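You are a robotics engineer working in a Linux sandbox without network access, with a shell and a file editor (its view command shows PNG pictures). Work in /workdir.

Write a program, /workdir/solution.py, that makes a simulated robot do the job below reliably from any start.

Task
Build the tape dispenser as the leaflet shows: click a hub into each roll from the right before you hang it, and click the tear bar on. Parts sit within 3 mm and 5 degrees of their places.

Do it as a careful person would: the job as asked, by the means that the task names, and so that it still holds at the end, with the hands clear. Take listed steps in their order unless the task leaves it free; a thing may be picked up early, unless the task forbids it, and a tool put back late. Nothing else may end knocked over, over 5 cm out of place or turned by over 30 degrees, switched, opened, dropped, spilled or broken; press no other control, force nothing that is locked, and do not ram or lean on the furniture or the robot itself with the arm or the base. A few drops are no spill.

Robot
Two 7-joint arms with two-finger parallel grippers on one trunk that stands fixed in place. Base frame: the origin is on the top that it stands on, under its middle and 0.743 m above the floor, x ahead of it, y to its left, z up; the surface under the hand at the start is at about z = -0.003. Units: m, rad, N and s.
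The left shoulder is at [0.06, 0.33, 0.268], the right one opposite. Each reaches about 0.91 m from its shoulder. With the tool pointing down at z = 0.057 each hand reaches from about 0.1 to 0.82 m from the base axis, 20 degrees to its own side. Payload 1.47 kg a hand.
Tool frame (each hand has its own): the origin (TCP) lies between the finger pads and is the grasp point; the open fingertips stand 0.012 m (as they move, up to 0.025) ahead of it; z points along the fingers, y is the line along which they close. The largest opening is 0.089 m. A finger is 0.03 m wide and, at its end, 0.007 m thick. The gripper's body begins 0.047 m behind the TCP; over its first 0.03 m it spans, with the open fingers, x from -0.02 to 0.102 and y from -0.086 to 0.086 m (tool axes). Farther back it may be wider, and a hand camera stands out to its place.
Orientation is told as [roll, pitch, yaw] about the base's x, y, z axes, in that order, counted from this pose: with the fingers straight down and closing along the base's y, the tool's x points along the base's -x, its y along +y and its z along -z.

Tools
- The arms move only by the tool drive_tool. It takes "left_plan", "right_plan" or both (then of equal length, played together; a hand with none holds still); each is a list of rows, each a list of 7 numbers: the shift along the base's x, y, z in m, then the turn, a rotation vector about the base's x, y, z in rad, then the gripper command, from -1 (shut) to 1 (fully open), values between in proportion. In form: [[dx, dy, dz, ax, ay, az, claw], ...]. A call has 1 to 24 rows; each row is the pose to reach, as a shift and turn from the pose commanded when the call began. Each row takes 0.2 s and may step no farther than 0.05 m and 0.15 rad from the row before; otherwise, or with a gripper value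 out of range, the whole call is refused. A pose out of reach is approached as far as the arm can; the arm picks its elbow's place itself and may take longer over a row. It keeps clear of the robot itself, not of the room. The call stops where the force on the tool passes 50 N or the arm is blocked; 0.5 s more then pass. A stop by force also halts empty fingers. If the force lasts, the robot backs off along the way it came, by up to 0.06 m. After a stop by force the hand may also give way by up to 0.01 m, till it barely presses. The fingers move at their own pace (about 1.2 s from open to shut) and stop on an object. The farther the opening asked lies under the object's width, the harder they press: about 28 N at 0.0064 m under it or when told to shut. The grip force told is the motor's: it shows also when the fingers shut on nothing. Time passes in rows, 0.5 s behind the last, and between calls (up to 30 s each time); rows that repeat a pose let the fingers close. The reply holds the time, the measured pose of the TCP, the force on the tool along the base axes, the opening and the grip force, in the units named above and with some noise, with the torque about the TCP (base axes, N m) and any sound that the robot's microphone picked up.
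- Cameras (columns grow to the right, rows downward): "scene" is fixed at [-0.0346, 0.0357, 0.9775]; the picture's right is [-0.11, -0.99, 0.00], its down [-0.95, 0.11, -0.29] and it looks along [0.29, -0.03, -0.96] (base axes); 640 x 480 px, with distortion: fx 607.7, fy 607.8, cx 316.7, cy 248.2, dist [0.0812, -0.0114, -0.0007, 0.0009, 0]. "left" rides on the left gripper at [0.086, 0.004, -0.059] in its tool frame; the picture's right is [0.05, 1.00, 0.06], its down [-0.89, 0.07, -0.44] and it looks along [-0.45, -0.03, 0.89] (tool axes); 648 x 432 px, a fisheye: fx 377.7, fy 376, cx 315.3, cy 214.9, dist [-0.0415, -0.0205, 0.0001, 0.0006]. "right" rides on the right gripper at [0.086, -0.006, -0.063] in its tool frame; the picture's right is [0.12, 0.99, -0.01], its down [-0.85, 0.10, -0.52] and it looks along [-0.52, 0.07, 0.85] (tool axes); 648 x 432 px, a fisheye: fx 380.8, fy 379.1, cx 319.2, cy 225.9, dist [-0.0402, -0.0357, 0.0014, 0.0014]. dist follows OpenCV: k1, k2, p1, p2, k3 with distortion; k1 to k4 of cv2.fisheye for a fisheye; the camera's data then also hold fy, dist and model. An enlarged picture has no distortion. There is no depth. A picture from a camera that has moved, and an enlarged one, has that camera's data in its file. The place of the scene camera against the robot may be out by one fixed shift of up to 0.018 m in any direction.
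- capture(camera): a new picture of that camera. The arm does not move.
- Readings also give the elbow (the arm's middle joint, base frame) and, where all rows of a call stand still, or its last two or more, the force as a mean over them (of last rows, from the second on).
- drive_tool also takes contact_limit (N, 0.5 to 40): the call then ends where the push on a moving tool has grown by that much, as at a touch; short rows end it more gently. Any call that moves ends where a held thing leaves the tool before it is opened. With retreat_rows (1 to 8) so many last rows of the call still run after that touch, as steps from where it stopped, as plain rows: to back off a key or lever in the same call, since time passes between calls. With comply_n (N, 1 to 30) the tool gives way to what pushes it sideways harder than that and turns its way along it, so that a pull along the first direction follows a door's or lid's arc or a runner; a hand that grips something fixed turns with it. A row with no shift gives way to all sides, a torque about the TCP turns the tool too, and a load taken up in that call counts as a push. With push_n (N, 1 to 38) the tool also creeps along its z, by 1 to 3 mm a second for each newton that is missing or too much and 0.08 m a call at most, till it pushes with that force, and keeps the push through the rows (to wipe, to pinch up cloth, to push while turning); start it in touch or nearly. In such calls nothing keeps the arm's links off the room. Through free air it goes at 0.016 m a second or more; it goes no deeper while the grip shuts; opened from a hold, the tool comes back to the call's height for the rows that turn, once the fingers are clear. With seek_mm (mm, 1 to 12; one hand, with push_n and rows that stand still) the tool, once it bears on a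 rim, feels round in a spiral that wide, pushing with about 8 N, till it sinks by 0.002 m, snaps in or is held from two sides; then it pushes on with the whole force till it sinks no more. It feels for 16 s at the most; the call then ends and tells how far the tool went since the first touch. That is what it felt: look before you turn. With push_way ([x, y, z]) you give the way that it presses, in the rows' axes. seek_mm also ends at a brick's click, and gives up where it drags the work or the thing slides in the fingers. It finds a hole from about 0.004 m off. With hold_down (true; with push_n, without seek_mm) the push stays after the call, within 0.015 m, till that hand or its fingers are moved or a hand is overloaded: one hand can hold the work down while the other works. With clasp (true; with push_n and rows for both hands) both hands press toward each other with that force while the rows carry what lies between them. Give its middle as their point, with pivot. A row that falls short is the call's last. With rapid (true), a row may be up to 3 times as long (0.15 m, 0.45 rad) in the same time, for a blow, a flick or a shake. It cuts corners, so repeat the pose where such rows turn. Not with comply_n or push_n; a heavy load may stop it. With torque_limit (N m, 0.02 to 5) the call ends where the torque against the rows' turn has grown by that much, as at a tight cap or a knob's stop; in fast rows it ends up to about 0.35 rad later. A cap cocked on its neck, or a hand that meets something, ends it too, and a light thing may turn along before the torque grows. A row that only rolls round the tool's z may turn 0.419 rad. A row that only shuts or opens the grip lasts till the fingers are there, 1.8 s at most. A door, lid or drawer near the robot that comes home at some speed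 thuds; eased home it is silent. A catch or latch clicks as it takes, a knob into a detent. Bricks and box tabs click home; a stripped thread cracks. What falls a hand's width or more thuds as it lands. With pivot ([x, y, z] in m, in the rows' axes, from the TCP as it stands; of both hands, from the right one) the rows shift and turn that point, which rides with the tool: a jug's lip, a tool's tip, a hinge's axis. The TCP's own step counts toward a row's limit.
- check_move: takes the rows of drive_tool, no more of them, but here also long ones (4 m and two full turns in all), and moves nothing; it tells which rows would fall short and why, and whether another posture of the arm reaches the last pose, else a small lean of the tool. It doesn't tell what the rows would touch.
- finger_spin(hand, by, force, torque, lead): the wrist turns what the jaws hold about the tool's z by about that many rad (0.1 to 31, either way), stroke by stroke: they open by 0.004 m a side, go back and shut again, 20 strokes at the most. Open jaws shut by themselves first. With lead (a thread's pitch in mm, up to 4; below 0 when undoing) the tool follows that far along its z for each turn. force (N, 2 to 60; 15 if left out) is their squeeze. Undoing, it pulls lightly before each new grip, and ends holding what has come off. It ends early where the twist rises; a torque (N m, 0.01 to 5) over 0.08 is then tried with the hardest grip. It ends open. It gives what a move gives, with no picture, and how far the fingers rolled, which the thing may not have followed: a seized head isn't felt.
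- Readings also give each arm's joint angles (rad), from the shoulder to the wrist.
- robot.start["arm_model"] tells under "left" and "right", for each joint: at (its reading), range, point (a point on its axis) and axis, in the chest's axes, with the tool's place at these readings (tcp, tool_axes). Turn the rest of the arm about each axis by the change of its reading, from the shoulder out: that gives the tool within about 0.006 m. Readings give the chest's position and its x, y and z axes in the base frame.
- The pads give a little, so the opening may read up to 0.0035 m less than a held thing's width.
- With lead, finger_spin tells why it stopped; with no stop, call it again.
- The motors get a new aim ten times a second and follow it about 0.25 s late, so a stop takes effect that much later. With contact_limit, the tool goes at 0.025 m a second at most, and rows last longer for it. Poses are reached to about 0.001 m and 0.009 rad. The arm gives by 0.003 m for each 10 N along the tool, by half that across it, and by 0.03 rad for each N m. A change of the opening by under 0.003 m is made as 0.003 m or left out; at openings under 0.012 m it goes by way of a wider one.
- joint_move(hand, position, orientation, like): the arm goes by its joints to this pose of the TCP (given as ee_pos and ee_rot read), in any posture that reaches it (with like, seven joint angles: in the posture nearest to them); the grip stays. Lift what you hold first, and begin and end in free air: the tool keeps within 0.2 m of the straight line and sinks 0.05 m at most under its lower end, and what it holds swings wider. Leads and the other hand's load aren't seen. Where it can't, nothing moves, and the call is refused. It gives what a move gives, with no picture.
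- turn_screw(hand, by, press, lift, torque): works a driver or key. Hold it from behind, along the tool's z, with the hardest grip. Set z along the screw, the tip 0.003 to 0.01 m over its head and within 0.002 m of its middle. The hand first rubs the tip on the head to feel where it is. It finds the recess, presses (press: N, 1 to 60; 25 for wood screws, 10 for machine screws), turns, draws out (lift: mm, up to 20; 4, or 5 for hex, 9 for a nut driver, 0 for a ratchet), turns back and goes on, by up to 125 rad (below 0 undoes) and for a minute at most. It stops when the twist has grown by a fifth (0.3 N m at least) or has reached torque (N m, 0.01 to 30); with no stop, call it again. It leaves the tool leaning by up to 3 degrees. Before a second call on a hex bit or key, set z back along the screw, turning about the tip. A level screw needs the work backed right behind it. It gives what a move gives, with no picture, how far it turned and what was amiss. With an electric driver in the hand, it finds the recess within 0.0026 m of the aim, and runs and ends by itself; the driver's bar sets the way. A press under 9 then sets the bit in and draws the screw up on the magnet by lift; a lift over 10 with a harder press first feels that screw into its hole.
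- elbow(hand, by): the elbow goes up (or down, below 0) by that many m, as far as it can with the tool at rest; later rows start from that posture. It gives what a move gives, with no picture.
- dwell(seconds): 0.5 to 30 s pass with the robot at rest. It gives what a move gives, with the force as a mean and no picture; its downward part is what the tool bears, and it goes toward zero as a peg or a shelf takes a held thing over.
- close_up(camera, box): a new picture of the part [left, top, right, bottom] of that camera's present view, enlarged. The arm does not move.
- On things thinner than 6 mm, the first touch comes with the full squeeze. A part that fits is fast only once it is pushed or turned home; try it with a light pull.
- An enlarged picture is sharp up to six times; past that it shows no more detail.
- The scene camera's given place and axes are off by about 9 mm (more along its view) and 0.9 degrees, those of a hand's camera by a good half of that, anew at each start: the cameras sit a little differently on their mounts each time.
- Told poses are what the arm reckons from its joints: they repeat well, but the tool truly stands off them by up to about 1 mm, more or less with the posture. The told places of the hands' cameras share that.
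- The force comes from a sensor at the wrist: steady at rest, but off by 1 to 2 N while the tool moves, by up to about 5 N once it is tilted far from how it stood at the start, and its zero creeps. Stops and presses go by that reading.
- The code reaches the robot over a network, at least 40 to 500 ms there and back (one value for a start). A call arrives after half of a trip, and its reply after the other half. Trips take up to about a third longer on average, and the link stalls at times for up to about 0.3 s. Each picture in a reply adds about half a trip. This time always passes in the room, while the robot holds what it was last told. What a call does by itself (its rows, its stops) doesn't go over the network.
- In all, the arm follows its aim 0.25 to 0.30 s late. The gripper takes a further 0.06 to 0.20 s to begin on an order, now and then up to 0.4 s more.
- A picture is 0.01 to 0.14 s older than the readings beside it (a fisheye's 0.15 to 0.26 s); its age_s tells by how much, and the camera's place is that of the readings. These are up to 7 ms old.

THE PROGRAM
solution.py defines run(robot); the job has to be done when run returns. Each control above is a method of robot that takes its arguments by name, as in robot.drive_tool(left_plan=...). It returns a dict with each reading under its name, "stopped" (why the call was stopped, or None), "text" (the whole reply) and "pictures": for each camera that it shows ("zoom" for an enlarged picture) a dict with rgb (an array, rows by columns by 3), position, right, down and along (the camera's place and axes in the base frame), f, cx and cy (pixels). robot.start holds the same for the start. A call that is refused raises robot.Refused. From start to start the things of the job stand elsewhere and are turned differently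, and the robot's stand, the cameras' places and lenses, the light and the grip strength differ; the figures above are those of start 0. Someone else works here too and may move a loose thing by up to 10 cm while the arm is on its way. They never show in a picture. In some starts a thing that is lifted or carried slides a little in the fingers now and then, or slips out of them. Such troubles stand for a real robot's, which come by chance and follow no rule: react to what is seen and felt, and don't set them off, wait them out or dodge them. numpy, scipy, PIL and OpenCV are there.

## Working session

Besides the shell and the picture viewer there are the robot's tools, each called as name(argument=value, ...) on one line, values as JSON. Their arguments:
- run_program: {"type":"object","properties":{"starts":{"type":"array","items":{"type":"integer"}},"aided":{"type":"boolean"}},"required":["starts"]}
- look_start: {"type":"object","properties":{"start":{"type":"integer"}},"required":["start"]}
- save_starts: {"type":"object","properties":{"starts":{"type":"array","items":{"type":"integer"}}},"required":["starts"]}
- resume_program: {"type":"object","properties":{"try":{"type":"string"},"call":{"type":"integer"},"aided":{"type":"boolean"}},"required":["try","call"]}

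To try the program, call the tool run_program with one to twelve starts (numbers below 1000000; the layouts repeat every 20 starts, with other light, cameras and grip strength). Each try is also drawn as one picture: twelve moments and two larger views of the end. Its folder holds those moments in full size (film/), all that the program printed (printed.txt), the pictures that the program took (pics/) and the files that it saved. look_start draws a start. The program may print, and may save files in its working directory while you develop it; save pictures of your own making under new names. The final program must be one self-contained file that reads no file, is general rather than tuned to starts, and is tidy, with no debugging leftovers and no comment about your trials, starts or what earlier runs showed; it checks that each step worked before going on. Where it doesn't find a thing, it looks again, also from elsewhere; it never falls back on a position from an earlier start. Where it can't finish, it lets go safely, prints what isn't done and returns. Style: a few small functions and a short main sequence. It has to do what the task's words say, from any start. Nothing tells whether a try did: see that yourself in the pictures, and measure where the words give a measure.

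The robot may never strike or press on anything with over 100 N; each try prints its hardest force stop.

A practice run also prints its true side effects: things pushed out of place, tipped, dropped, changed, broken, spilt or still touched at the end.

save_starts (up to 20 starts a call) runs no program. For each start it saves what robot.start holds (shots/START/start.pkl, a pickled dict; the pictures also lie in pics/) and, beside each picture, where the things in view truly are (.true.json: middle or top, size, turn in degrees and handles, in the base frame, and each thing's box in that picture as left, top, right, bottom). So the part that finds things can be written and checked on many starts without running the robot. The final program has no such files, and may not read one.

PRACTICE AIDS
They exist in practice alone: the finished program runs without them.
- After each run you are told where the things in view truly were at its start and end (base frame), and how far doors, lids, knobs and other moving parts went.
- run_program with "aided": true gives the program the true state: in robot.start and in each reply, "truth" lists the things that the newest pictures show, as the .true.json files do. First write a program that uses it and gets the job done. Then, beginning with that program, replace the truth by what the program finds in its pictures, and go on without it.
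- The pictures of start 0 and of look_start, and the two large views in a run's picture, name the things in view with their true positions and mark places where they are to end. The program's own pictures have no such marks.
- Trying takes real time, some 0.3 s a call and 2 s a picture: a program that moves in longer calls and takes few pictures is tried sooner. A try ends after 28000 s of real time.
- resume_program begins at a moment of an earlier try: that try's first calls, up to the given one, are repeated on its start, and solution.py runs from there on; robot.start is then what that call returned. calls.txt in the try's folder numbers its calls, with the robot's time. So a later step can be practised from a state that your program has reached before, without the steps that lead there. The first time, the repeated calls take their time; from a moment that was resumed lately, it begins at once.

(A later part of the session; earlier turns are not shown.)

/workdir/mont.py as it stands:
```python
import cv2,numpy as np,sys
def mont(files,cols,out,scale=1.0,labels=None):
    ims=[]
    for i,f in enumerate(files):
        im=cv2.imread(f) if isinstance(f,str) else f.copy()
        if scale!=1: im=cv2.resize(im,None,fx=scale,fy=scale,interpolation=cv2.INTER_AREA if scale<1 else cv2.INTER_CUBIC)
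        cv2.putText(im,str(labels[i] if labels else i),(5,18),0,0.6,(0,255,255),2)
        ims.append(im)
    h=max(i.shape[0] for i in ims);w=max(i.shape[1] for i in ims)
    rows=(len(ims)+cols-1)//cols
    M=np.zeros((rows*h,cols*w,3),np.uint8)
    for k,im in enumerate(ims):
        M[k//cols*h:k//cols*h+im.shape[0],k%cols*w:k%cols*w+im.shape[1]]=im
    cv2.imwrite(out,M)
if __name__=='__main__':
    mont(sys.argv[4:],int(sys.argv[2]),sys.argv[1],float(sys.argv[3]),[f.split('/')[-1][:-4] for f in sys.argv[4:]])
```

View /workdir/v/a.png

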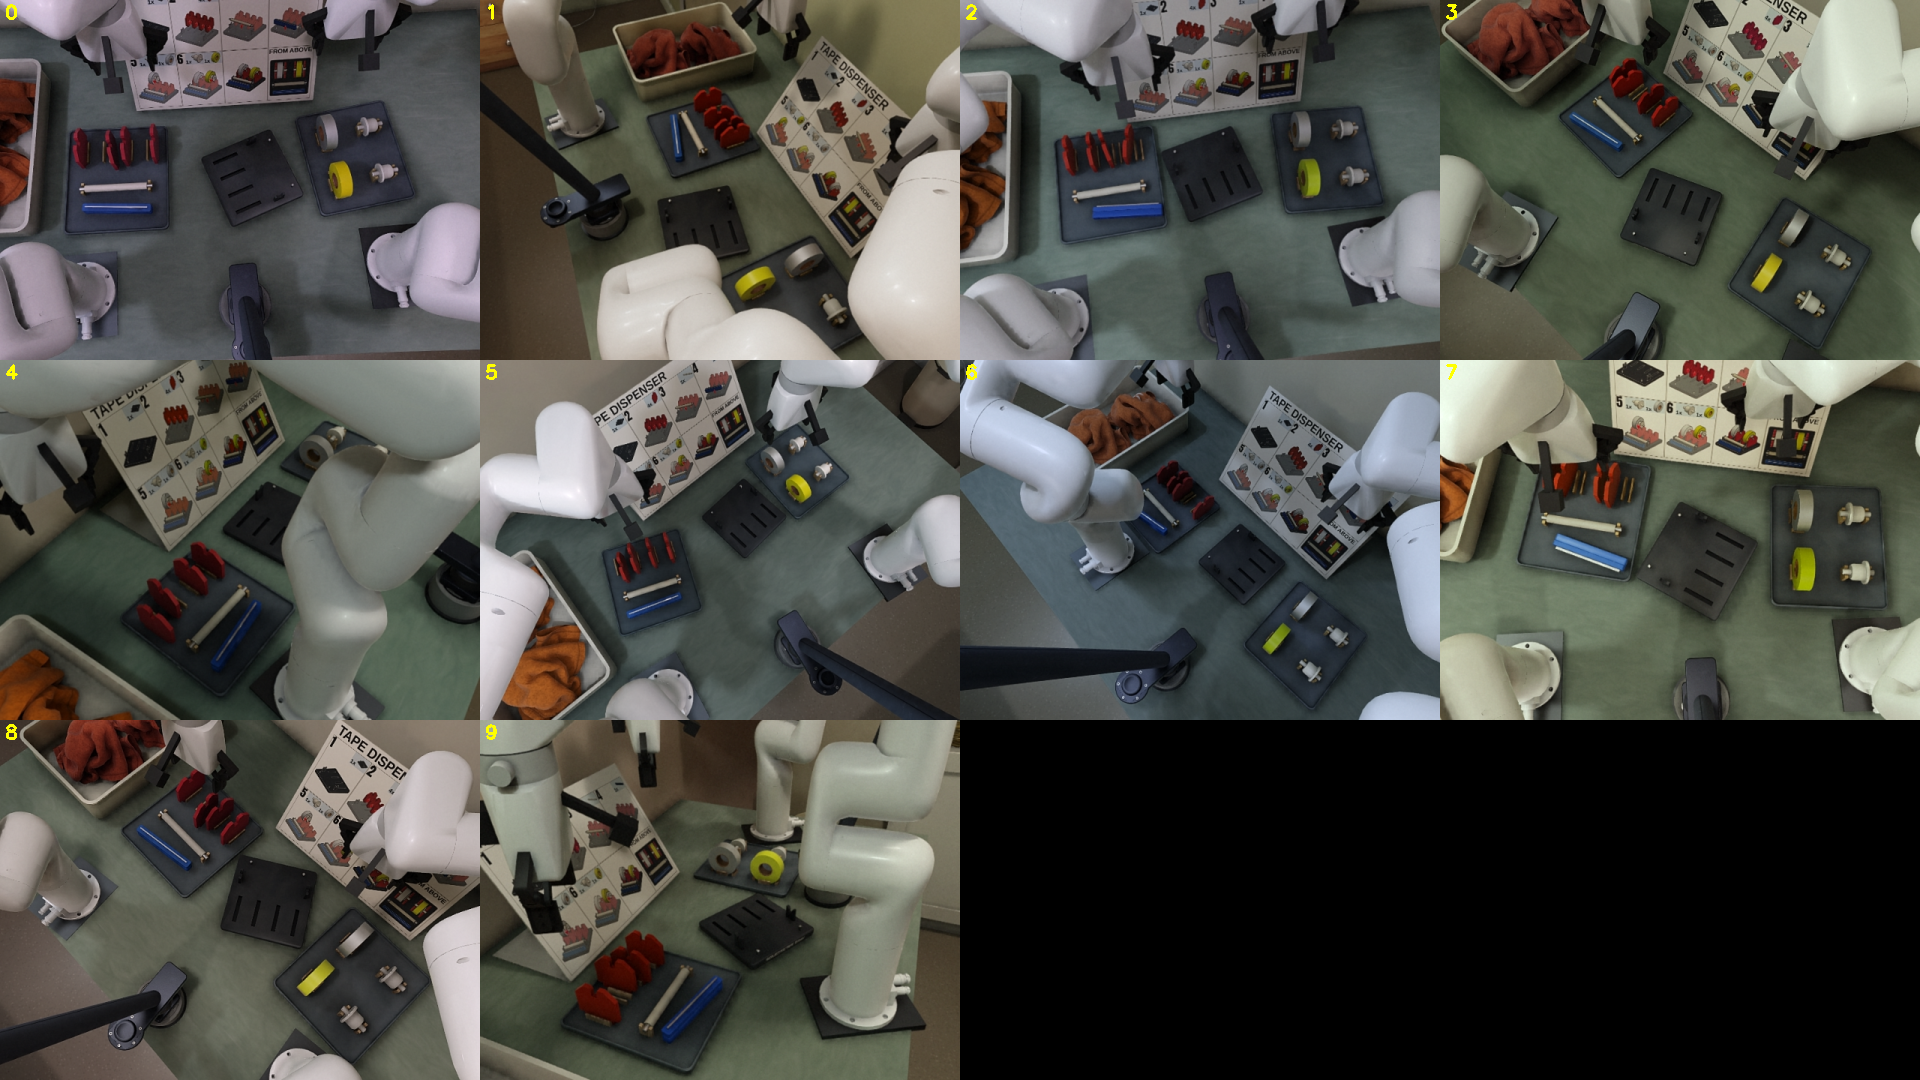

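View /workdir/v/b.png

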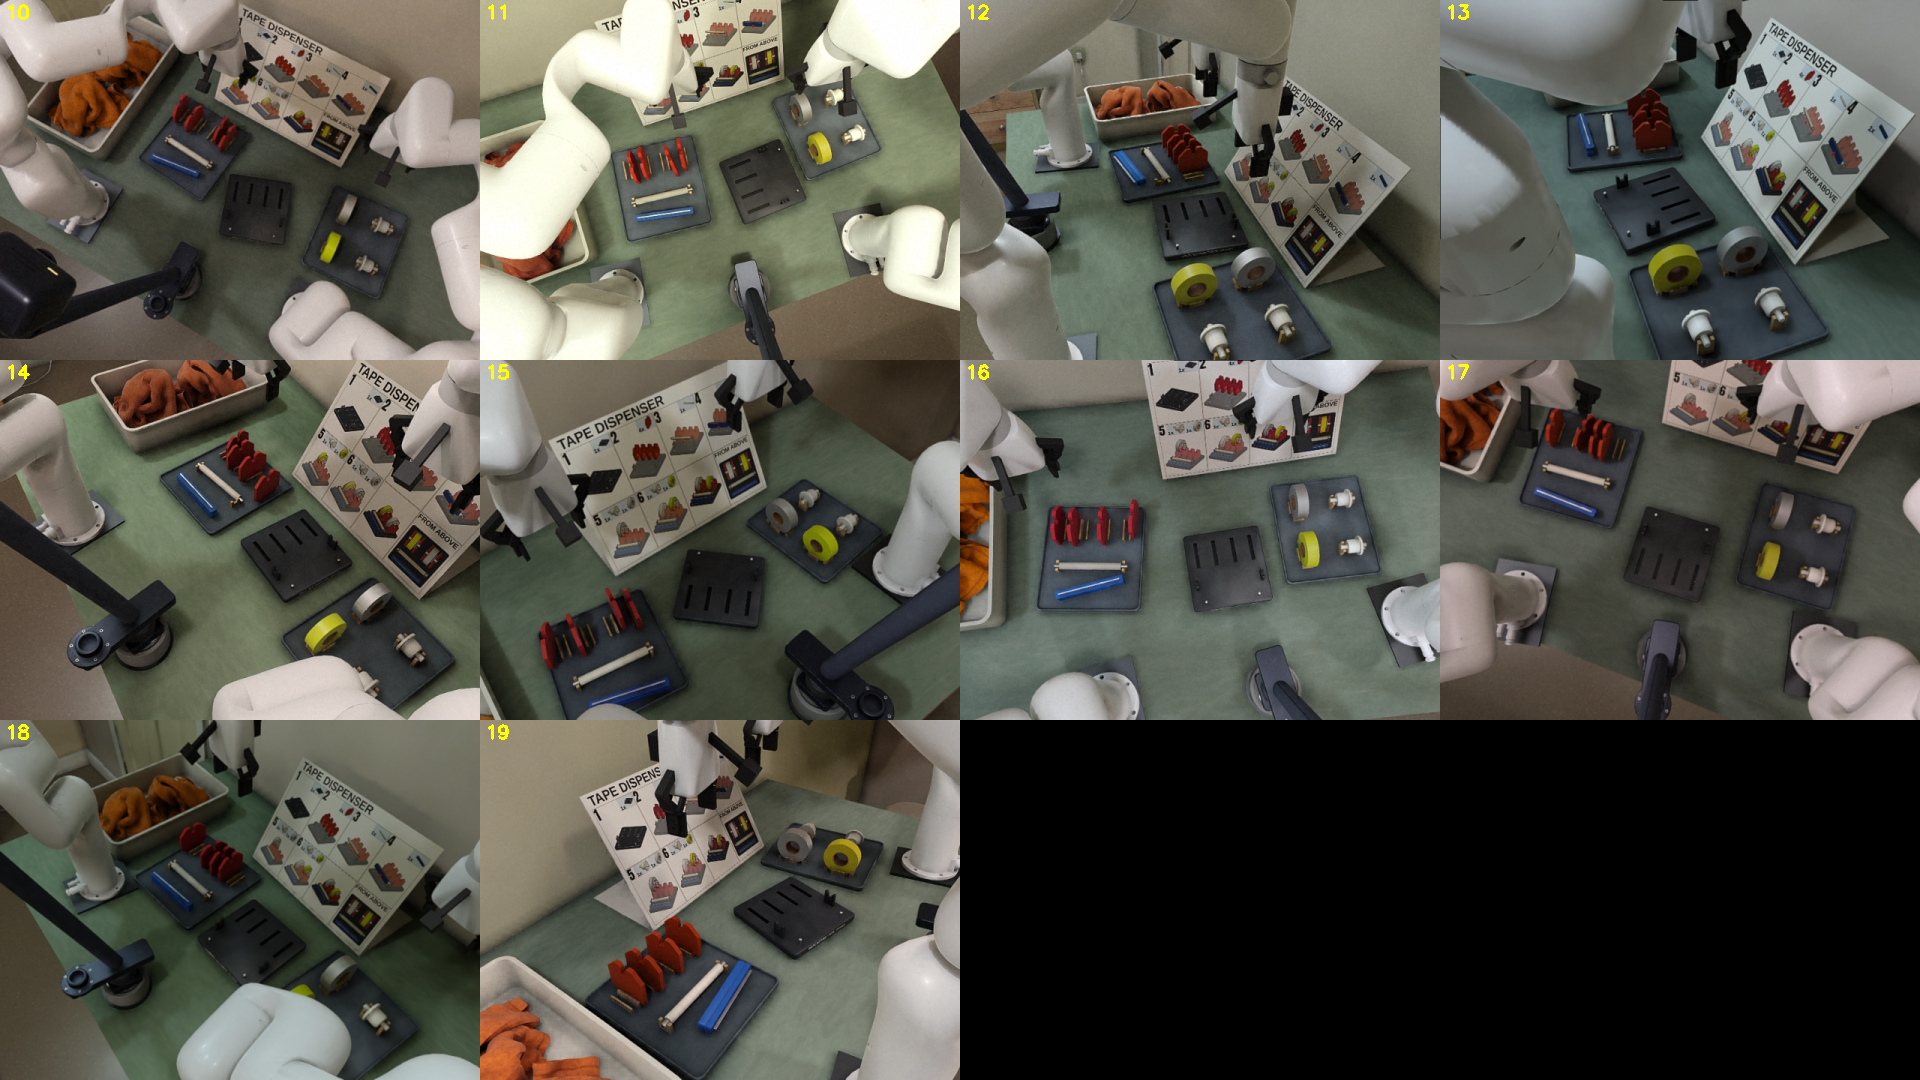

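```bash
cd /workdir; cat > lib0.py <<'E'
import numpy as np, cv2, pickle
from scipy.spatial.transform import Rotation as Rot
DOWN=np.diag([-1.,1,-1])
def Rz(a): return Rot.from_rotvec([0,0,a]).as_matrix()
def Ry(a): return Rot.from_rotvec([0,a,0]).as_matrix()
def Rx(a): return Rot.from_rotvec([a,0,0]).as_matrix()
class Bot:
    def __init__(s,robot):
        s.r=robot; s.last=robot.start; s.cmd={}; s.claw={}
        for h in ('left','right'):
            s.sync(h); s.claw[h]=1 if s.last[h+'_grasp_force']<5 else -1
            if s.claw[h]==1: s.claw[h]=min(1,s.last[h+'_width']/0.0445-1)
    def pose(s,h):
        return np.array(s.last[h+'_ee_pos']),Rot.from_euler('xyz',s.last[h+'_ee_rot']).as_matrix()@DOWN
    def sync(s,h): s.cmd[h]=s.pose(h)
    def move(s,h,p=None,R=None,claw=None,step=0.045,hold=0,**kw):
        p0,R0=s.cmd[h]
        p=p0 if p is None else np.array(p,float); R=R0 if R is None else R
        if claw is not None: s.claw[h]=claw
        while True:
            p0,R0=s.cmd[h]
            d=p-p0; rv=Rot.from_matrix(R@R0.T).as_rotvec()
            n=max(1,int(np.ceil(max(np.linalg.norm(d)/step,np.linalg.norm(rv)/0.14))))
            m=min(n,24-hold)
            rows=[[*map(float,d*(i+1)/n),*map(float,rv*(i+1)/n),float(s.claw[h])] for i in range(m)]
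            if m==n: rows+= [rows[-1]]*hold
            s.last=s.r.drive_tool(**{h+'_plan':rows},**kw)
            s.cmd[h]=(p0+d*m/n,Rot.from_rotvec(rv*m/n).as_matrix()@R0)
            if s.last['stopped'] or 'push_n' in kw or 'comply_n' in kw:
                s.sync(h); print('STOP',s.last['stopped']); return s.last
            if m==n: return s.last
    def show(s,h,tag=''):
        l=s.last; print(tag,'t',l['t'],l[h+'_ee_pos'],l[h+'_ee_rot'],'F',l[h+'_ft_force'],'T',l[h+'_wrist_torque'],'w',l[h+'_width'],l[h+'_grasp_force'],'q',l[h+'_joint angles'])
def things(rep,name): return [t for t in rep['truth'] if name in t['name']]
E
cat lib0.py > solution.py; cat >> solution.py <<'E'
def run(robot):
    b=Bot(robot)
    print(type(robot.start['truth']), str(robot.start['truth'])[:600])
    b.move('right',[0.35,-0.3,0.3])
    print(b.last['text']); print(b.last.keys(), b.last['pictures'].keys())
    b.move('left',[0.36,0.0,0.28],Ry(-0.5)@DOWN)
    b.show('left')
    r=robot.capture(camera='left'); print(r['text'])
    for box in ([100,0,330,170],[310,0,540,170],[100,130,330,300],[310,130,540,300]):
        r=robot.close_up(camera='left',box=box)
    print(r['text'],{k:(v.shape if k=='rgb' else v) for k,v in r['pictures']['zoom'].items()})
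    b.move('left',[0.28,-0.043,0.14],DOWN)
    robot.close_up(camera='left',box=[80,0,568,432])
    b.move('left',[0.30,0.25,0.14],DOWN)
    robot.close_up(camera='left',box=[80,0,568,432])
    b.move('right',[0.30,-0.28,0.14],DOWN)
    robot.close_up(camera='right',box=[80,0,568,432])
E
```

```text
(no output)
```

run_program(starts=[0], aided=true)

```text
start 0: the program ran to its end; ended at 9 s after 13 calls; force stops 0; side effects: none; picture: runs/003_start0/film.png
truly, at the start (base frame, m): tape dispenser base middle [0.278, -0.043, 0.021], turned 19.0 degrees; side plate middle [0.371, 0.329, 0.04], turned 88.0 degrees; side plate middle [0.36, 0.26, 0.04], turned 96.0 degrees; side plate middle [0.367, 0.231, 0.04], turned 88.0 degrees; side plate middle [0.367, 0.167, 0.04], turned 88.0 degrees; guide roller middle [0.279, 0.259, 0.019], turned 178.0 degrees; silver reflective tape roll middle [0.356, -0.219, 0.042], turned 7.0 degrees; yellow reflective tape roll middle [0.243, -0.232, 0.042], turned 7.0 degrees; tear bar middle [0.231, 0.257, 0.017], turned 84.0 degrees; tape hub middle [0.368, -0.321, 0.029], turned -173.0 degrees; tape hub middle [0.255, -0.334, 0.029], turned 7.0 degrees; tape dispenser leaflet middle [0.561, -0.001, 0.13], turned -91.0 degrees; dispenser parts tray middle [0.304, 0.258, 0.01], turned -92.0 degrees; reflective tape tray middle [0.306, -0.279, 0.015], turned -83.0 degrees; small orange t-shirt middle [0.478, 0.537, 0.032], its own corners (two of the hem, then the upper outer ends) [[0.448, 0.53, 0.002], [0.474, 0.52, 0.002], [0.539, 0.45, 0.002], [0.469, 0.638, 0.002]], the middle of its top edge [0.522, 0.564, 0.003], 20% lying open; ironing tub middle [0.39, 0.543, 0.034], turned -93.0 degrees
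truly, at the end (base frame, m): tape dispenser base middle [0.278, -0.043, 0.021], turned 19.0 degrees; side plate middle [0.371, 0.329, 0.04], turned 88.0 degrees; side plate middle [0.36, 0.26, 0.04], turned 96.0 degrees; side plate middle [0.367, 0.231, 0.04], turned 88.0 degrees; side plate middle [0.367, 0.167, 0.04], turned 88.0 degrees; guide roller middle [0.279, 0.259, 0.019], turned 178.0 degrees; silver reflective tape roll middle [0.356, -0.219, 0.042], turned 7.0 degrees; yellow reflective tape roll middle [0.243, -0.232, 0.042], turned 7.0 degrees; tear bar middle [0.231, 0.257, 0.017], turned 84.0 degrees; tape hub middle [0.368, -0.321, 0.029], turned -173.0 degrees; tape hub middle [0.255, -0.334, 0.029], turned 7.0 degrees; dispenser parts tray middle [0.304, 0.258, 0.01], turned -92.0 degrees; reflective tape tray middle [0.306, -0.279, 0.015], turned -83.0 degrees; small orange t-shirt middle [0.307, 0.559, 0.032], its own corners (two of the hem, then the upper outer ends) [[0.223, 0.548, 0.003], [0.292, 0.563, 0.002], [0.347, 0.453, 0.002], [0.253, 0.635, 0.002]], the middle of its top edge [0.382, 0.529, 0.006], 20% lying open; ironing tub middle [0.39, 0.543, 0.034], turned -93.0 degrees; small orange t-shirt middle [0.478, 0.537, 0.032], its own corners (two of the hem, then the upper outer ends) [[0.448, 0.53, 0.002], [0.474, 0.52, 0.002], [0.539, 0.45, 0.002], [0.469, 0.638, 0.002]], the middle of its top edge [0.522, 0.564, 0.003], 20% lying open
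<class 'list'> [{'name': 'tape dispenser base', 'centre': [0.278, -0.043, 0.021], 'size': [0.177, 0.177, 0.047], 'yaw': 19.0, 'tilt': 0, 'foot_top_z': [-0.003, 0.044]}, {'name': 'side plate', 'centre': [0.371, 0.329, 0.04], 'size': [0.008, 0.079, 0.074], 'yaw': 88.0, 'tilt': 0, 'foot_top_z': [0.003, 0.077]}, {'name': 'side plate', 'centre': [0.36, 0.26, 0.04], 'size': [0.008, 0.079, 0.074], 'yaw': 96.0, 'tilt': 0, 'foot_top_z': [0.003, 0.077]}, {'name': 'side plate', 'centre': [0.367, 0.231, 0.04], 'size': [0.008, 0.079, 0.074], 'yaw': 88.0, 'tilt': 0, 'foot_top_z': [0.003, 0.077]}, {'name': 'side plate', 'c
t: 1.2
left_ee_pos: [0.4274, 0.1782, 0.2691]
left_ee_rot: [0.0, 0.0, 0.0]
left_ft_force: [0.0, 0.0, -0.1]
left_wrist_torque: [0.0, -0.01, 0.01]
left_width: 0.089
left_grasp_force: 0.0
left_joint angles: [1.279, -0.389, -0.773, 2.19, -0.283, 1.248, -2.505]
left_elbow: [0.0729, 0.414, 0.5531]
right_ee_pos: [0.3503, -0.3, 0.2997]
right_ee_rot: [0.004, -0.002, 0.0]
right_ft_force: [-0.1, -0.2, 0.1]
right_wrist_torque: [0.02, -0.02, 0.0]
right_width: 0.089
right_grasp_force: 0.0
right_joint angles: [0.953, -0.831, -0.585, 2.382, -0.419, 1.503, -2.58]
right_elbow: [-0.0251, -0.4988, 0.4981]
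right joints allow a turn about the tool's z of: [6.283, -1.571]
chest position: [0.0002, 0.0, 0.2681]
chest axes: [[1.0, -0.0001, 0.0], [0.0001, 1.0, 0.0], [0.0, 0.0, 1.0]]
dict_keys(['stopped', 'text', 't', 'left_ee_pos', 'left_ee_rot', 'left_ft_force', 'left_wrist_torque', 'left_width', 'left_grasp_force', 'left_joint angles', 'left_elbow', 'right_ee_pos', 'right_ee_rot', 'right_ft_force', 'right_wrist_torque', 'right_width', 'right_grasp_force', 'right_joint angles', 'right_elbow', "right joints allow a turn about the tool's z of", 'chest position', 'chest axes', 'truth', 'pictures']) dict_keys([])
 t 2.9 [0.3602, -0.0003, 0.2796] [-0.002, -0.503, 0.004] F [0.7, 0.0, -0.1] T [0.0, 0.04, -0.01] w 0.089 0.0 q [1.283, -0.314, -0.248, 2.311, -0.63, 0.96, -1.778]
taken
2.37 times; it has an f, cx and cy of its own {'position': array([0.2555, 0.0036, 0.2895]), 'right': array([-0.0174,  0.9967, -0.08  ]), 'down': array([0.5704, 0.0757, 0.818 ]), 'along': array([ 0.8212, -0.0314, -0.5697]), 'f': 893.6, 'cx': 12.6, 'cy': 323.6, 'age_s': 0.201, 'rgb': (648, 648, 3)}
```

```bash
cd /workdir; ls -R runs/003_start0; cat runs/003_start0/calls.txt | cut -c1-200; python3 mont.py v/a.png 3 1 $(ls runs/003_start0/pics/*.png | grep -v 000_ | head -5)
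```

```text
runs/003_start0:
calls.txt
film
film.png
pics
printed.txt
solution.py

runs/003_start0/film:
00_0s.png
01_0s.png
02_0s.png
03_5s.png
04_5s.png
05_5s.png
06_5s.png
07_5s.png
08_5s.png
09_9s.png
10_9s.png
11_9s.png

runs/003_start0/pics:
000_left.json
000_left.png
000_right.json
000_right.png
000_scene.json
000_scene.png
003_left.json
003_left.png
004_zoom.json
004_zoom.png
005_zoom.json
005_zoom.png
006_zoom.json
006_zoom.png
007_zoom.json
007_zoom.png
010_zoom.json
010_zoom.png
012_zoom.json
012_zoom.png
014_zoom.json
014_zoom.png
1 1.2 s drive_tool
2 2.9 s drive_tool
3 3.0 s capture
4 3.1 s close_up
5 3.2 s close_up
6 3.4 s close_up
7 3.5 s close_up
8 5.1 s drive_tool
9 5.2 s close_up
10 7.3 s drive_tool
11 7.4 s close_up
12 8.9 s drive_tool
13 8.9 s close_up
```

View /workdir/v/a.png

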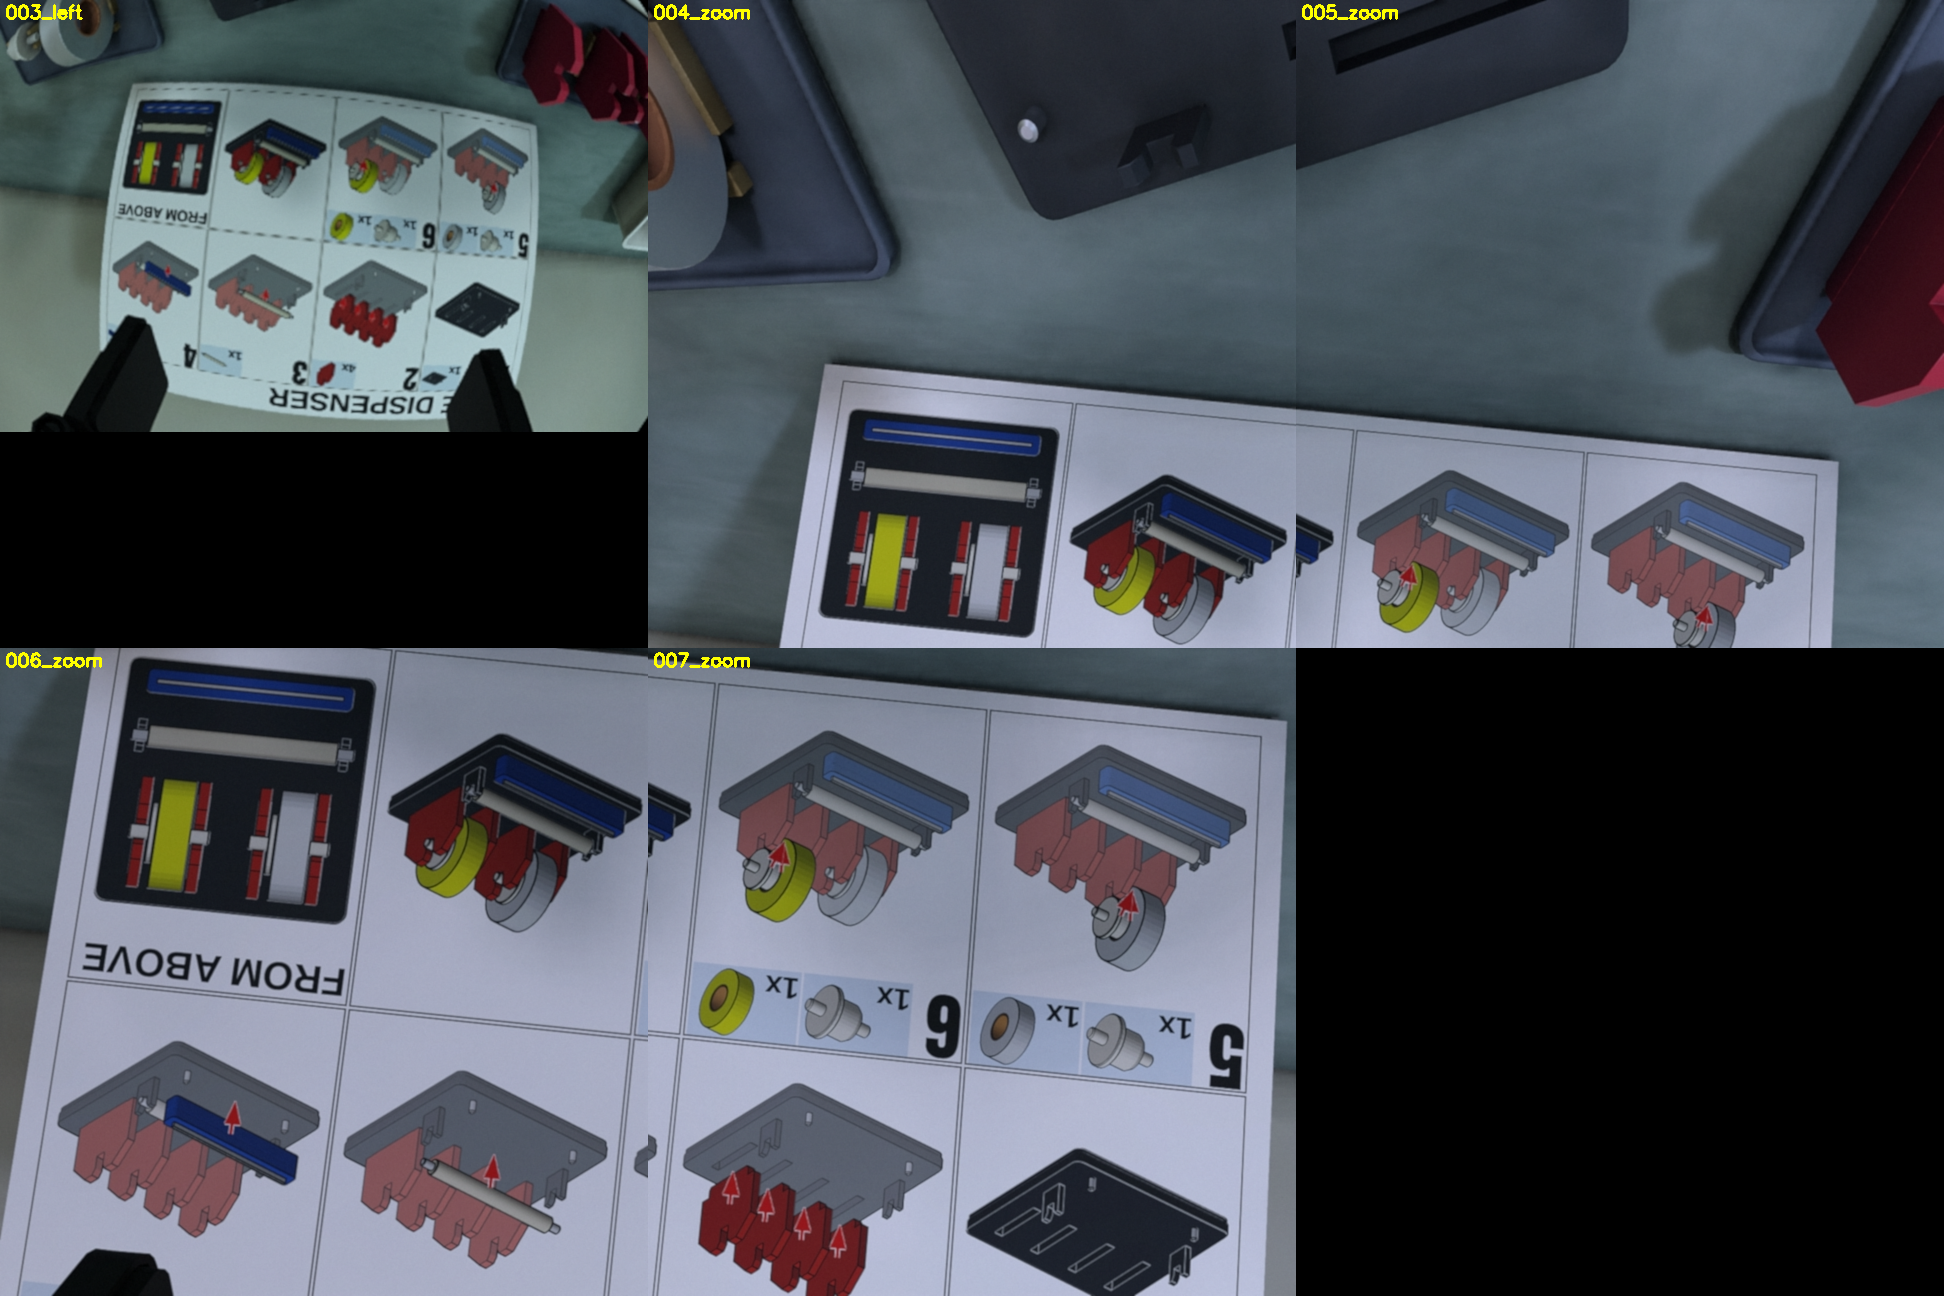

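```bash
cd /workdir; python3 mont.py v/a.png 3 1 runs/003_start0/pics/01[024]_zoom.png; cat runs/003_start0/pics/010_zoom.json
```

```text
{"position": [0.1927, -0.0396, 0.1983], "right": [-0.0524, 0.997, -0.0565], "down": [0.894, 0.0721, 0.4424], "along": [0.4452, -0.0274, -0.895], "f": 337.0, "cx": 304.9, "cy": 321.5, "age_s": 0.189}
```

View /workdir/v/a.png

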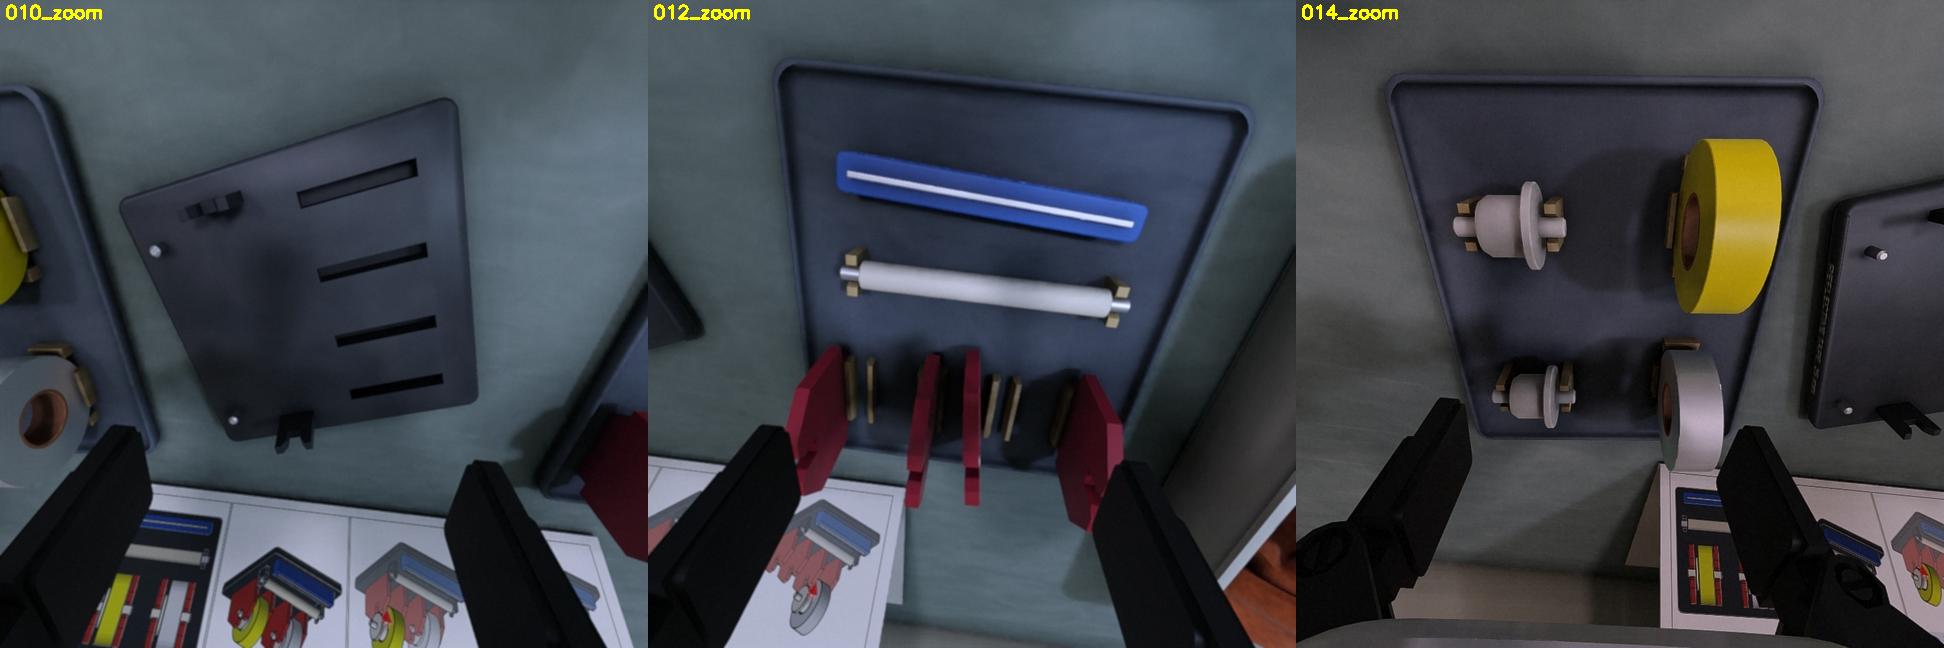

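View /workdir/runs/003_start0/film.png

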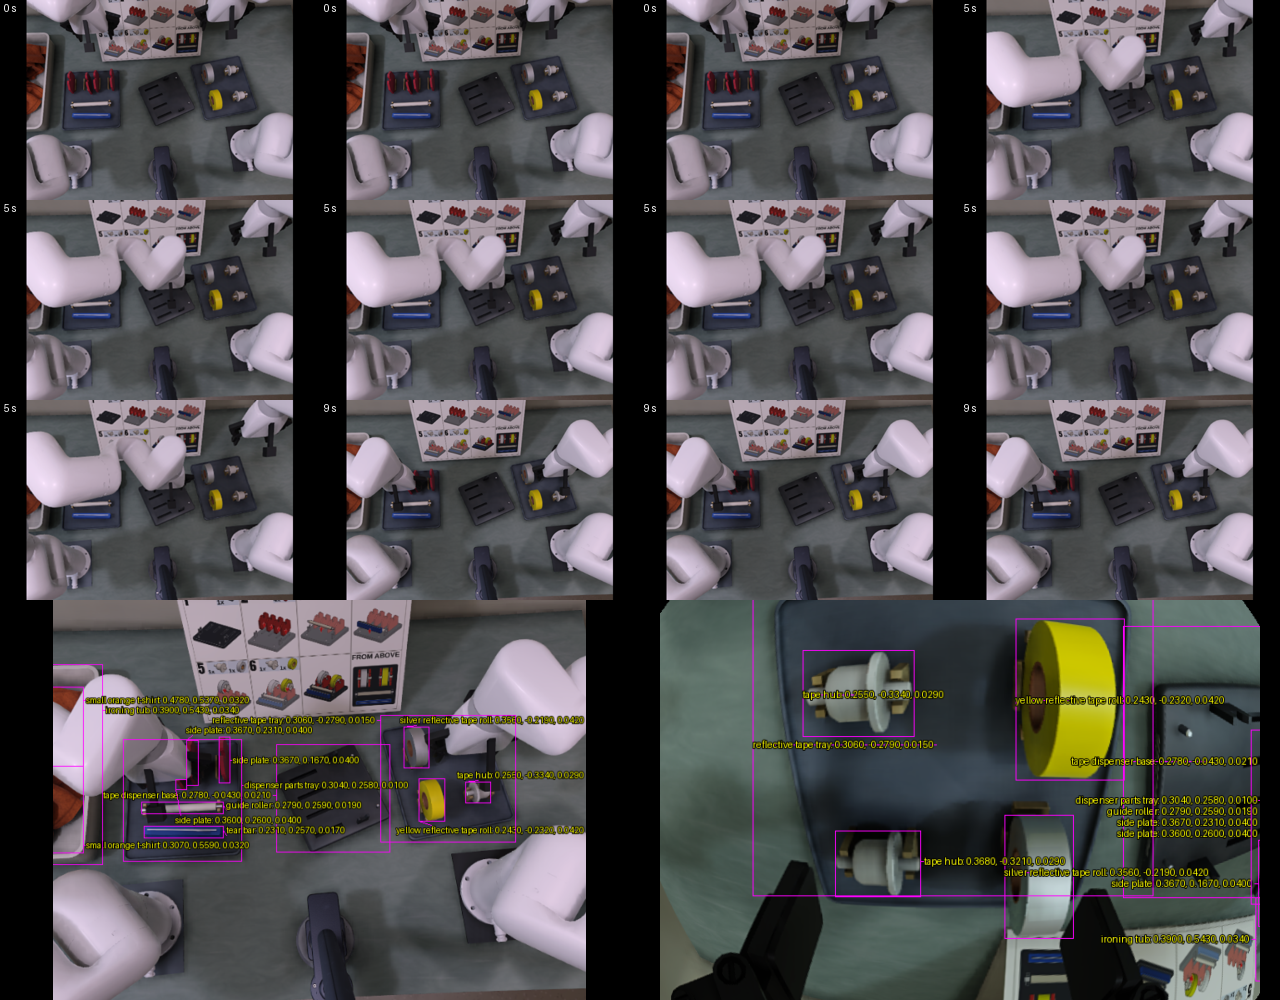

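```bash
cd /workdir; cat >> lib0.py <<'E'
def project(cam,P):
    d=np.atleast_2d(P)-cam['position']
    x,y,z=d@cam['right'],d@cam['down'],d@cam['along']
    if cam.get('model')=='fisheye':
        r=np.hypot(x,y)+1e-12; th=np.arctan2(r,z); k=cam['dist']
        td=th*(1+k[0]*th**2+k[1]*th**4+k[2]*th**6+k[3]*th**8)
        a,b=x*td/r,y*td/r
    else:
        a,b=x/z,y/z
        if cam.get('model')=='radial':
            k=cam['dist']; r2=a*a+b*b; g=1+k[0]*r2+k[1]*r2*r2
            a,b=a*g+2*k[2]*a*b+k[3]*(r2+2*a*a),b*g+k[2]*(r2+2*b*b)+2*k[3]*a*b
    return np.c_[cam['cx']+cam['f']*a,cam['cy']+cam.get('fy',cam['f'])*b]
def mounts(b):
    b.mount={}
    for h in('left','right'):
        rep=b.r.capture(camera=h); b.last=rep
        c=rep['pictures'][h]; p,R=b.pose(h)
        b.mount[h]=dict(c,position=R.T@(c['position']-p),**{k:R.T@c[k] for k in('right','down','along')})
def camnow(b,h):
    p,R=b.pose(h); m=b.mount[h]
    return dict(m,position=p+R@m['position'],**{k:R@m[k] for k in('right','down','along')})
def zoom(b,h,P,rad):
    c=camnow(b,h); u=project(c,np.array(P))[0]; r=rad/np.linalg.norm(np.array(P)-c['position'])*c['f']
    box=[int(max(0,u[0]-r)),int(max(0,u[1]-r)),int(min(647,u[0]+r)),int(min(431,u[1]+r))]
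    return b.r.close_up(camera=h,box=box)
def aim(b,h,P,dist,yaw=0,pitch=0,**kw):
    R=Rz(yaw)@Ry(pitch)@DOWN; m=b.mount[h]
    return b.move(h,np.array(P)-R@m['along']*dist-R@m['position'],R,**kw)
E
cat lib0.py > solution.py; cat >> solution.py <<'E'
def run(robot):
    b=Bot(robot); mounts(b)
    T=robot.start
    b.move('left',[0.33,0.25,0.25])
    hub=[0.233,-0.347,0.033]; roll=[0.245,-0.243,0.046]
    aim(b,'right',hub,0.22,-0.1,0.5); zoom(b,'right',hub,0.04); b.show('right')
    aim(b,'right',roll,0.22,-0.1,0.5); zoom(b,'right',roll,0.06)
    hub2=[0.348,-0.36,0.033]; roll2=[0.361,-0.255,0.046]
    aim(b,'right',hub2,0.25,-0.1,-0.45); zoom(b,'right',hub2,0.04); b.show('right')
    zoom(b,'right',roll2,0.06)
    b.move('right',[0.3,-0.3,0.2],Rz(-1.6)@DOWN)
    aim(b,'right',roll,0.28,-1.67,-0.5); zoom(b,'right',roll,0.06); b.show('right')
    zoom(b,'right',hub2,0.04)
    b.move('right',[0.3,-0.3,0.25],Rz(-1.6)@DOWN)
    b.move('right',[0.3,-0.3,0.25],DOWN)
    b.move('right',[0.3,-0.3,0.25],Rz(1.5)@DOWN); b.show('right'); print(b.last['text'])
    # plate
    pl=[0.4,0.265,0.043]
    b.move('left',[0.4,0.265,0.13],Rz(-0.017)@DOWN,claw=-0.4)
    b.move('left',[0.4,0.265,0.07]); b.show('left')
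    b.move('left',claw=-1); b.show('left')
    zoom(b,'left',pl,0.07)
    b.move('left',[0.4,0.265,0.2]); b.show('left')
    b.move('left',[0.33,0.05,0.2]); b.show('left')
    P=np.array([0.33,0.05,0.173])
    aim(b,'right',P,0.3,1.57,-0.95); b.show('right'); zoom(b,'right',P,0.06); zoom(b,'right',P+[0,0,0.08],0.16)
    b.move('left',R=Rz(1.57)@DOWN); zoom(b,'right',P,0.06); zoom(b,'right',P+[0,0,0.08],0.16)
    b.move('left',R=Rz(0.9)@Ry(0.6)@DOWN); zoom(b,'right',P,0.07)
E
```

```text
(no output)
```

run_program(starts=[2], aided=true)

```text
start 2: the program crashed; ended at 0 s after 1 calls; force stops 0; side effects: none; picture: runs/004_start2/film.png
truly, at the start (base frame, m): tape dispenser base middle [0.31, -0.039, 0.024], turned 101.0 degrees; side plate middle [0.4, 0.265, 0.043], turned 89.0 degrees; side plate middle [0.399, 0.215, 0.043], turned 89.0 degrees; side plate middle [0.402, 0.184, 0.043], turned 100.0 degrees; side plate middle [0.403, 0.133, 0.043], turned 74.0 degrees; guide roller middle [0.308, 0.192, 0.022], turned -1.0 degrees; silver reflective tape roll middle [0.361, -0.255, 0.046], turned 174.0 degrees; yellow reflective tape roll middle [0.245, -0.243, 0.046], turned 174.0 degrees; tear bar middle [0.257, 0.159, 0.015], turned 82.0 degrees; tape hub middle [0.348, -0.36, 0.033], turned 174.0 degrees; tape hub middle [0.233, -0.347, 0.033], turned 174.0 degrees; tape dispenser leaflet middle [0.56, -0.086, 0.132], turned -93.0 degrees; dispenser parts tray middle [0.333, 0.191, 0.013], turned -91.0 degrees; reflective tape tray middle [0.296, -0.304, 0.018], turned -96.0 degrees
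truly, at the end (base frame, m): tape dispenser base middle [0.31, -0.039, 0.024], turned 101.0 degrees; side plate middle [0.4, 0.265, 0.043], turned 89.0 degrees; side plate middle [0.399, 0.215, 0.043], turned 89.0 degrees; side plate middle [0.402, 0.184, 0.043], turned 100.0 degrees; side plate middle [0.403, 0.133, 0.043], turned 74.0 degrees; guide roller middle [0.308, 0.192, 0.022], turned -1.0 degrees; silver reflective tape roll middle [0.361, -0.255, 0.046], turned 174.0 degrees; yellow reflective tape roll middle [0.245, -0.243, 0.046], turned 174.0 degrees; tear bar middle [0.257, 0.159, 0.015], turned 82.0 degrees; tape hub middle [0.348, -0.36, 0.033], turned 174.0 degrees; tape hub middle [0.233, -0.347, 0.033], turned 174.0 degrees; tape dispenser leaflet middle [0.56, -0.086, 0.132], turned -93.0 degrees; dispenser parts tray middle [0.333, 0.191, 0.013], turned -91.0 degrees; reflective tape tray middle [0.296, -0.304, 0.018], turned -96.0 degrees
Traceback (most recent call last):
  File "solution.py", line 65, in run
    b=Bot(robot); mounts(b)
                  ~~~~~~^^^
  File "solution.py", line 52, in mounts
    c=rep['pictures'][h]; p,R=b.pose(h)
                              ~~~~~~^^^
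  File "solution.py", line 14, in pose
    return np.array(s.last[h+'_ee_pos']),Rot.from_euler('xyz',s.last[h+'_ee_rot']).as_matrix()@DOWN
                    ~~~~~~^^^^^^^^^^^^^
KeyError: 'left_ee_pos'
```

```bash
cd /workdir; sed -i 's/rep=b.r.capture(camera=h); b.last=rep/rep=b.r.capture(camera=h)/' lib0.py solution.py
```

```text
(no output)
```

run_program(starts=[2], aided=true)

```text
start 2: the program ran to its end; ended at 44 s after 31 calls; force stops 0; side effects: td cheek0 is still touched; picture: runs/005_start2/film.png
truly, at the start (base frame, m): tape dispenser base middle [0.31, -0.039, 0.024], turned 101.0 degrees; side plate middle [0.4, 0.265, 0.043], turned 89.0 degrees; side plate middle [0.399, 0.215, 0.043], turned 89.0 degrees; side plate middle [0.402, 0.184, 0.043], turned 100.0 degrees; side plate middle [0.403, 0.133, 0.043], turned 74.0 degrees; guide roller middle [0.308, 0.192, 0.022], turned -1.0 degrees; silver reflective tape roll middle [0.361, -0.255, 0.046], turned 174.0 degrees; yellow reflective tape roll middle [0.245, -0.243, 0.046], turned 174.0 degrees; tear bar middle [0.257, 0.159, 0.015], turned 82.0 degrees; tape hub middle [0.348, -0.36, 0.033], turned 174.0 degrees; tape hub middle [0.233, -0.347, 0.033], turned 174.0 degrees; tape dispenser leaflet middle [0.56, -0.086, 0.132], turned -93.0 degrees; dispenser parts tray middle [0.333, 0.191, 0.013], turned -91.0 degrees; reflective tape tray middle [0.296, -0.304, 0.018], turned -96.0 degrees
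truly, at the end (base frame, m): tape dispenser base middle [0.31, -0.039, 0.024], turned 101.0 degrees; side plate middle [0.321, 0.039, 0.177], turned 142.0 degrees; side plate middle [0.399, 0.215, 0.043], turned 89.0 degrees; side plate middle [0.402, 0.184, 0.043], turned 100.0 degrees; side plate middle [0.403, 0.133, 0.043], turned 74.0 degrees; guide roller middle [0.308, 0.192, 0.022], turned -1.0 degrees; silver reflective tape roll middle [0.361, -0.255, 0.046], turned 174.0 degrees; yellow reflective tape roll middle [0.245, -0.243, 0.046], turned 174.0 degrees; tear bar middle [0.257, 0.159, 0.015], turned 82.0 degrees; tape hub middle [0.348, -0.36, 0.033], turned 174.0 degrees; tape hub middle [0.233, -0.347, 0.033], turned 174.0 degrees; dispenser parts tray middle [0.333, 0.191, 0.013], turned -91.0 degrees; reflective tape tray middle [0.296, -0.304, 0.018], turned -96.0 degrees; tape dispenser leaflet middle [0.56, -0.086, 0.132], turned -93.0 degrees
 t 5.1 [0.2801, -0.3361, 0.1538] [0.007, 0.499, -0.094] F [0.0, 0.5, 0.3] T [-0.06, -0.03, 0.03] w 0.0889 0.1 q [0.937, -0.555, -0.939, 2.564, -0.3, 1.449, -2.74]
 t 9.8 [0.2592, -0.3227, 0.1594] [0.002, -0.353, -0.096] F [0.1, -0.2, -0.1] T [0.02, 0.01, 0.01] w 0.0889 0.0 q [0.948, -2.019, -0.696, 3.159, -1.005, 1.815, -2.192]
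 t 16.2 [0.281, -0.1087, 0.1833] [-0.004, -0.401, -1.67] F [0.3, -0.5, -0.7] T [0.03, 0.04, -0.02] w 0.0889 0.0 q [1.424, -0.22, -0.469, 2.358, -0.288, 1.353, -0.374]
 t 25.7 [0.3047, -0.2896, 0.2522] [0.003, 0.096, 1.498] F [0.3, -0.1, -0.4] T [0.02, 0.04, 0.0] w 0.0889 0.1 q [2.143, -1.815, -0.653, 2.436, -0.925, 2.419, -3.056]
t: 25.7
left_ee_pos: [0.3302, 0.2497, 0.2508]
left_ee_rot: [0.0, 0.0, 0.0]
left_ft_force: [0.1, -0.3, 0.0]
left_wrist_torque: [0.04, 0.03, -0.01]
left_width: 0.0889
left_grasp_force: 0.1
left_joint angles: [0.787, -0.747, -0.394, 2.555, -0.274, 1.304, -2.576]
left_elbow: [-0.0411, 0.46, 0.5159]
right_ee_pos: [0.3047, -0.2896, 0.2522]
right_ee_rot: [0.003, 0.096, 1.498]
right_ft_force: [0.3, -0.1, -0.4]
right_wrist_torque: [0.02, 0.04, 0.0]
right_width: 0.0889
right_grasp_force: 0.1
right_joint angles: [2.143, -1.815, -0.653, 2.436, -0.925, 2.419, -3.056]
right_elbow: [0.246, -0.56, 0.2381]
right joints allow a turn about the tool's z of: [6.283, -0.349]
chest position: [0.0001, -0.0001, 0.2679]
chest axes: [[1.0, 0.0001, 0.0], [-0.0001, 1.0, 0.0], [0.0, 0.0, 1.0]]
 t 28.4 [0.4002, 0.2654, 0.0703] [0.0, 0.004, -0.012] F [-0.3, -0.3, 0.1] T [0.05, -0.02, 0.0] w 0.0273 0.0 q [0.897, -0.136, -0.731, 2.676, -0.166, 0.578, -2.843]
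 t 30.8 [0.4003, 0.2652, 0.0705] [0.0, 0.002, -0.012] F [-0.5, -0.7, -0.3] T [0.0, -0.08, -0.03] w 0.0081 28.4 q [0.895, -0.138, -0.731, 2.677, -0.168, 0.576, -2.843]
 t 32.7 [0.3998, 0.2654, 0.2] [0.0, 0.002, -0.012] F [-0.2, -0.6, -0.6] T [0.09, -0.03, 0.0] w 0.0081 27.6 q [0.819, -0.466, -0.579, 2.498, -0.286, 1.063, -2.723]
 t 34.8 [0.3293, 0.0499, 0.1996] [0.0, 0.002, -0.014] F [-0.6, -0.3, -0.6] T [0.04, -0.08, -0.01] w 0.0081 27.9 q [1.058, -0.244, -0.243, 2.374, -0.066, 1.007, -2.297]
 t 37.0 [0.3065, -0.2403, 0.2502] [0.005, -0.197, 1.518] F [-0.1, 0.2, 0.3] T [-0.05, -0.02, 0.0] w 0.0889 0.0 q [2.199, -2.018, -0.602, 2.499, -1.004, 2.288, -3.06]
```

```bash
cd /workdir; ls runs/005_start2/pics/*zoom.png; python3 mont.py v/a.png 3 1 $(ls runs/005_start2/pics/*zoom.png | head -6);  python3 mont.py v/b.png 3 1 $(ls runs/005_start2/pics/*zoom.png | tail -n +7)
```

```text
runs/005_start2/pics/006_zoom.png
runs/005_start2/pics/008_zoom.png
runs/005_start2/pics/010_zoom.png
runs/005_start2/pics/011_zoom.png
runs/005_start2/pics/016_zoom.png
runs/005_start2/pics/017_zoom.png
runs/005_start2/pics/026_zoom.png
runs/005_start2/pics/031_zoom.png
runs/005_start2/pics/032_zoom.png
runs/005_start2/pics/035_zoom.png
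runs/005_start2/pics/036_zoom.png
runs/005_start2/pics/038_zoom.png
```

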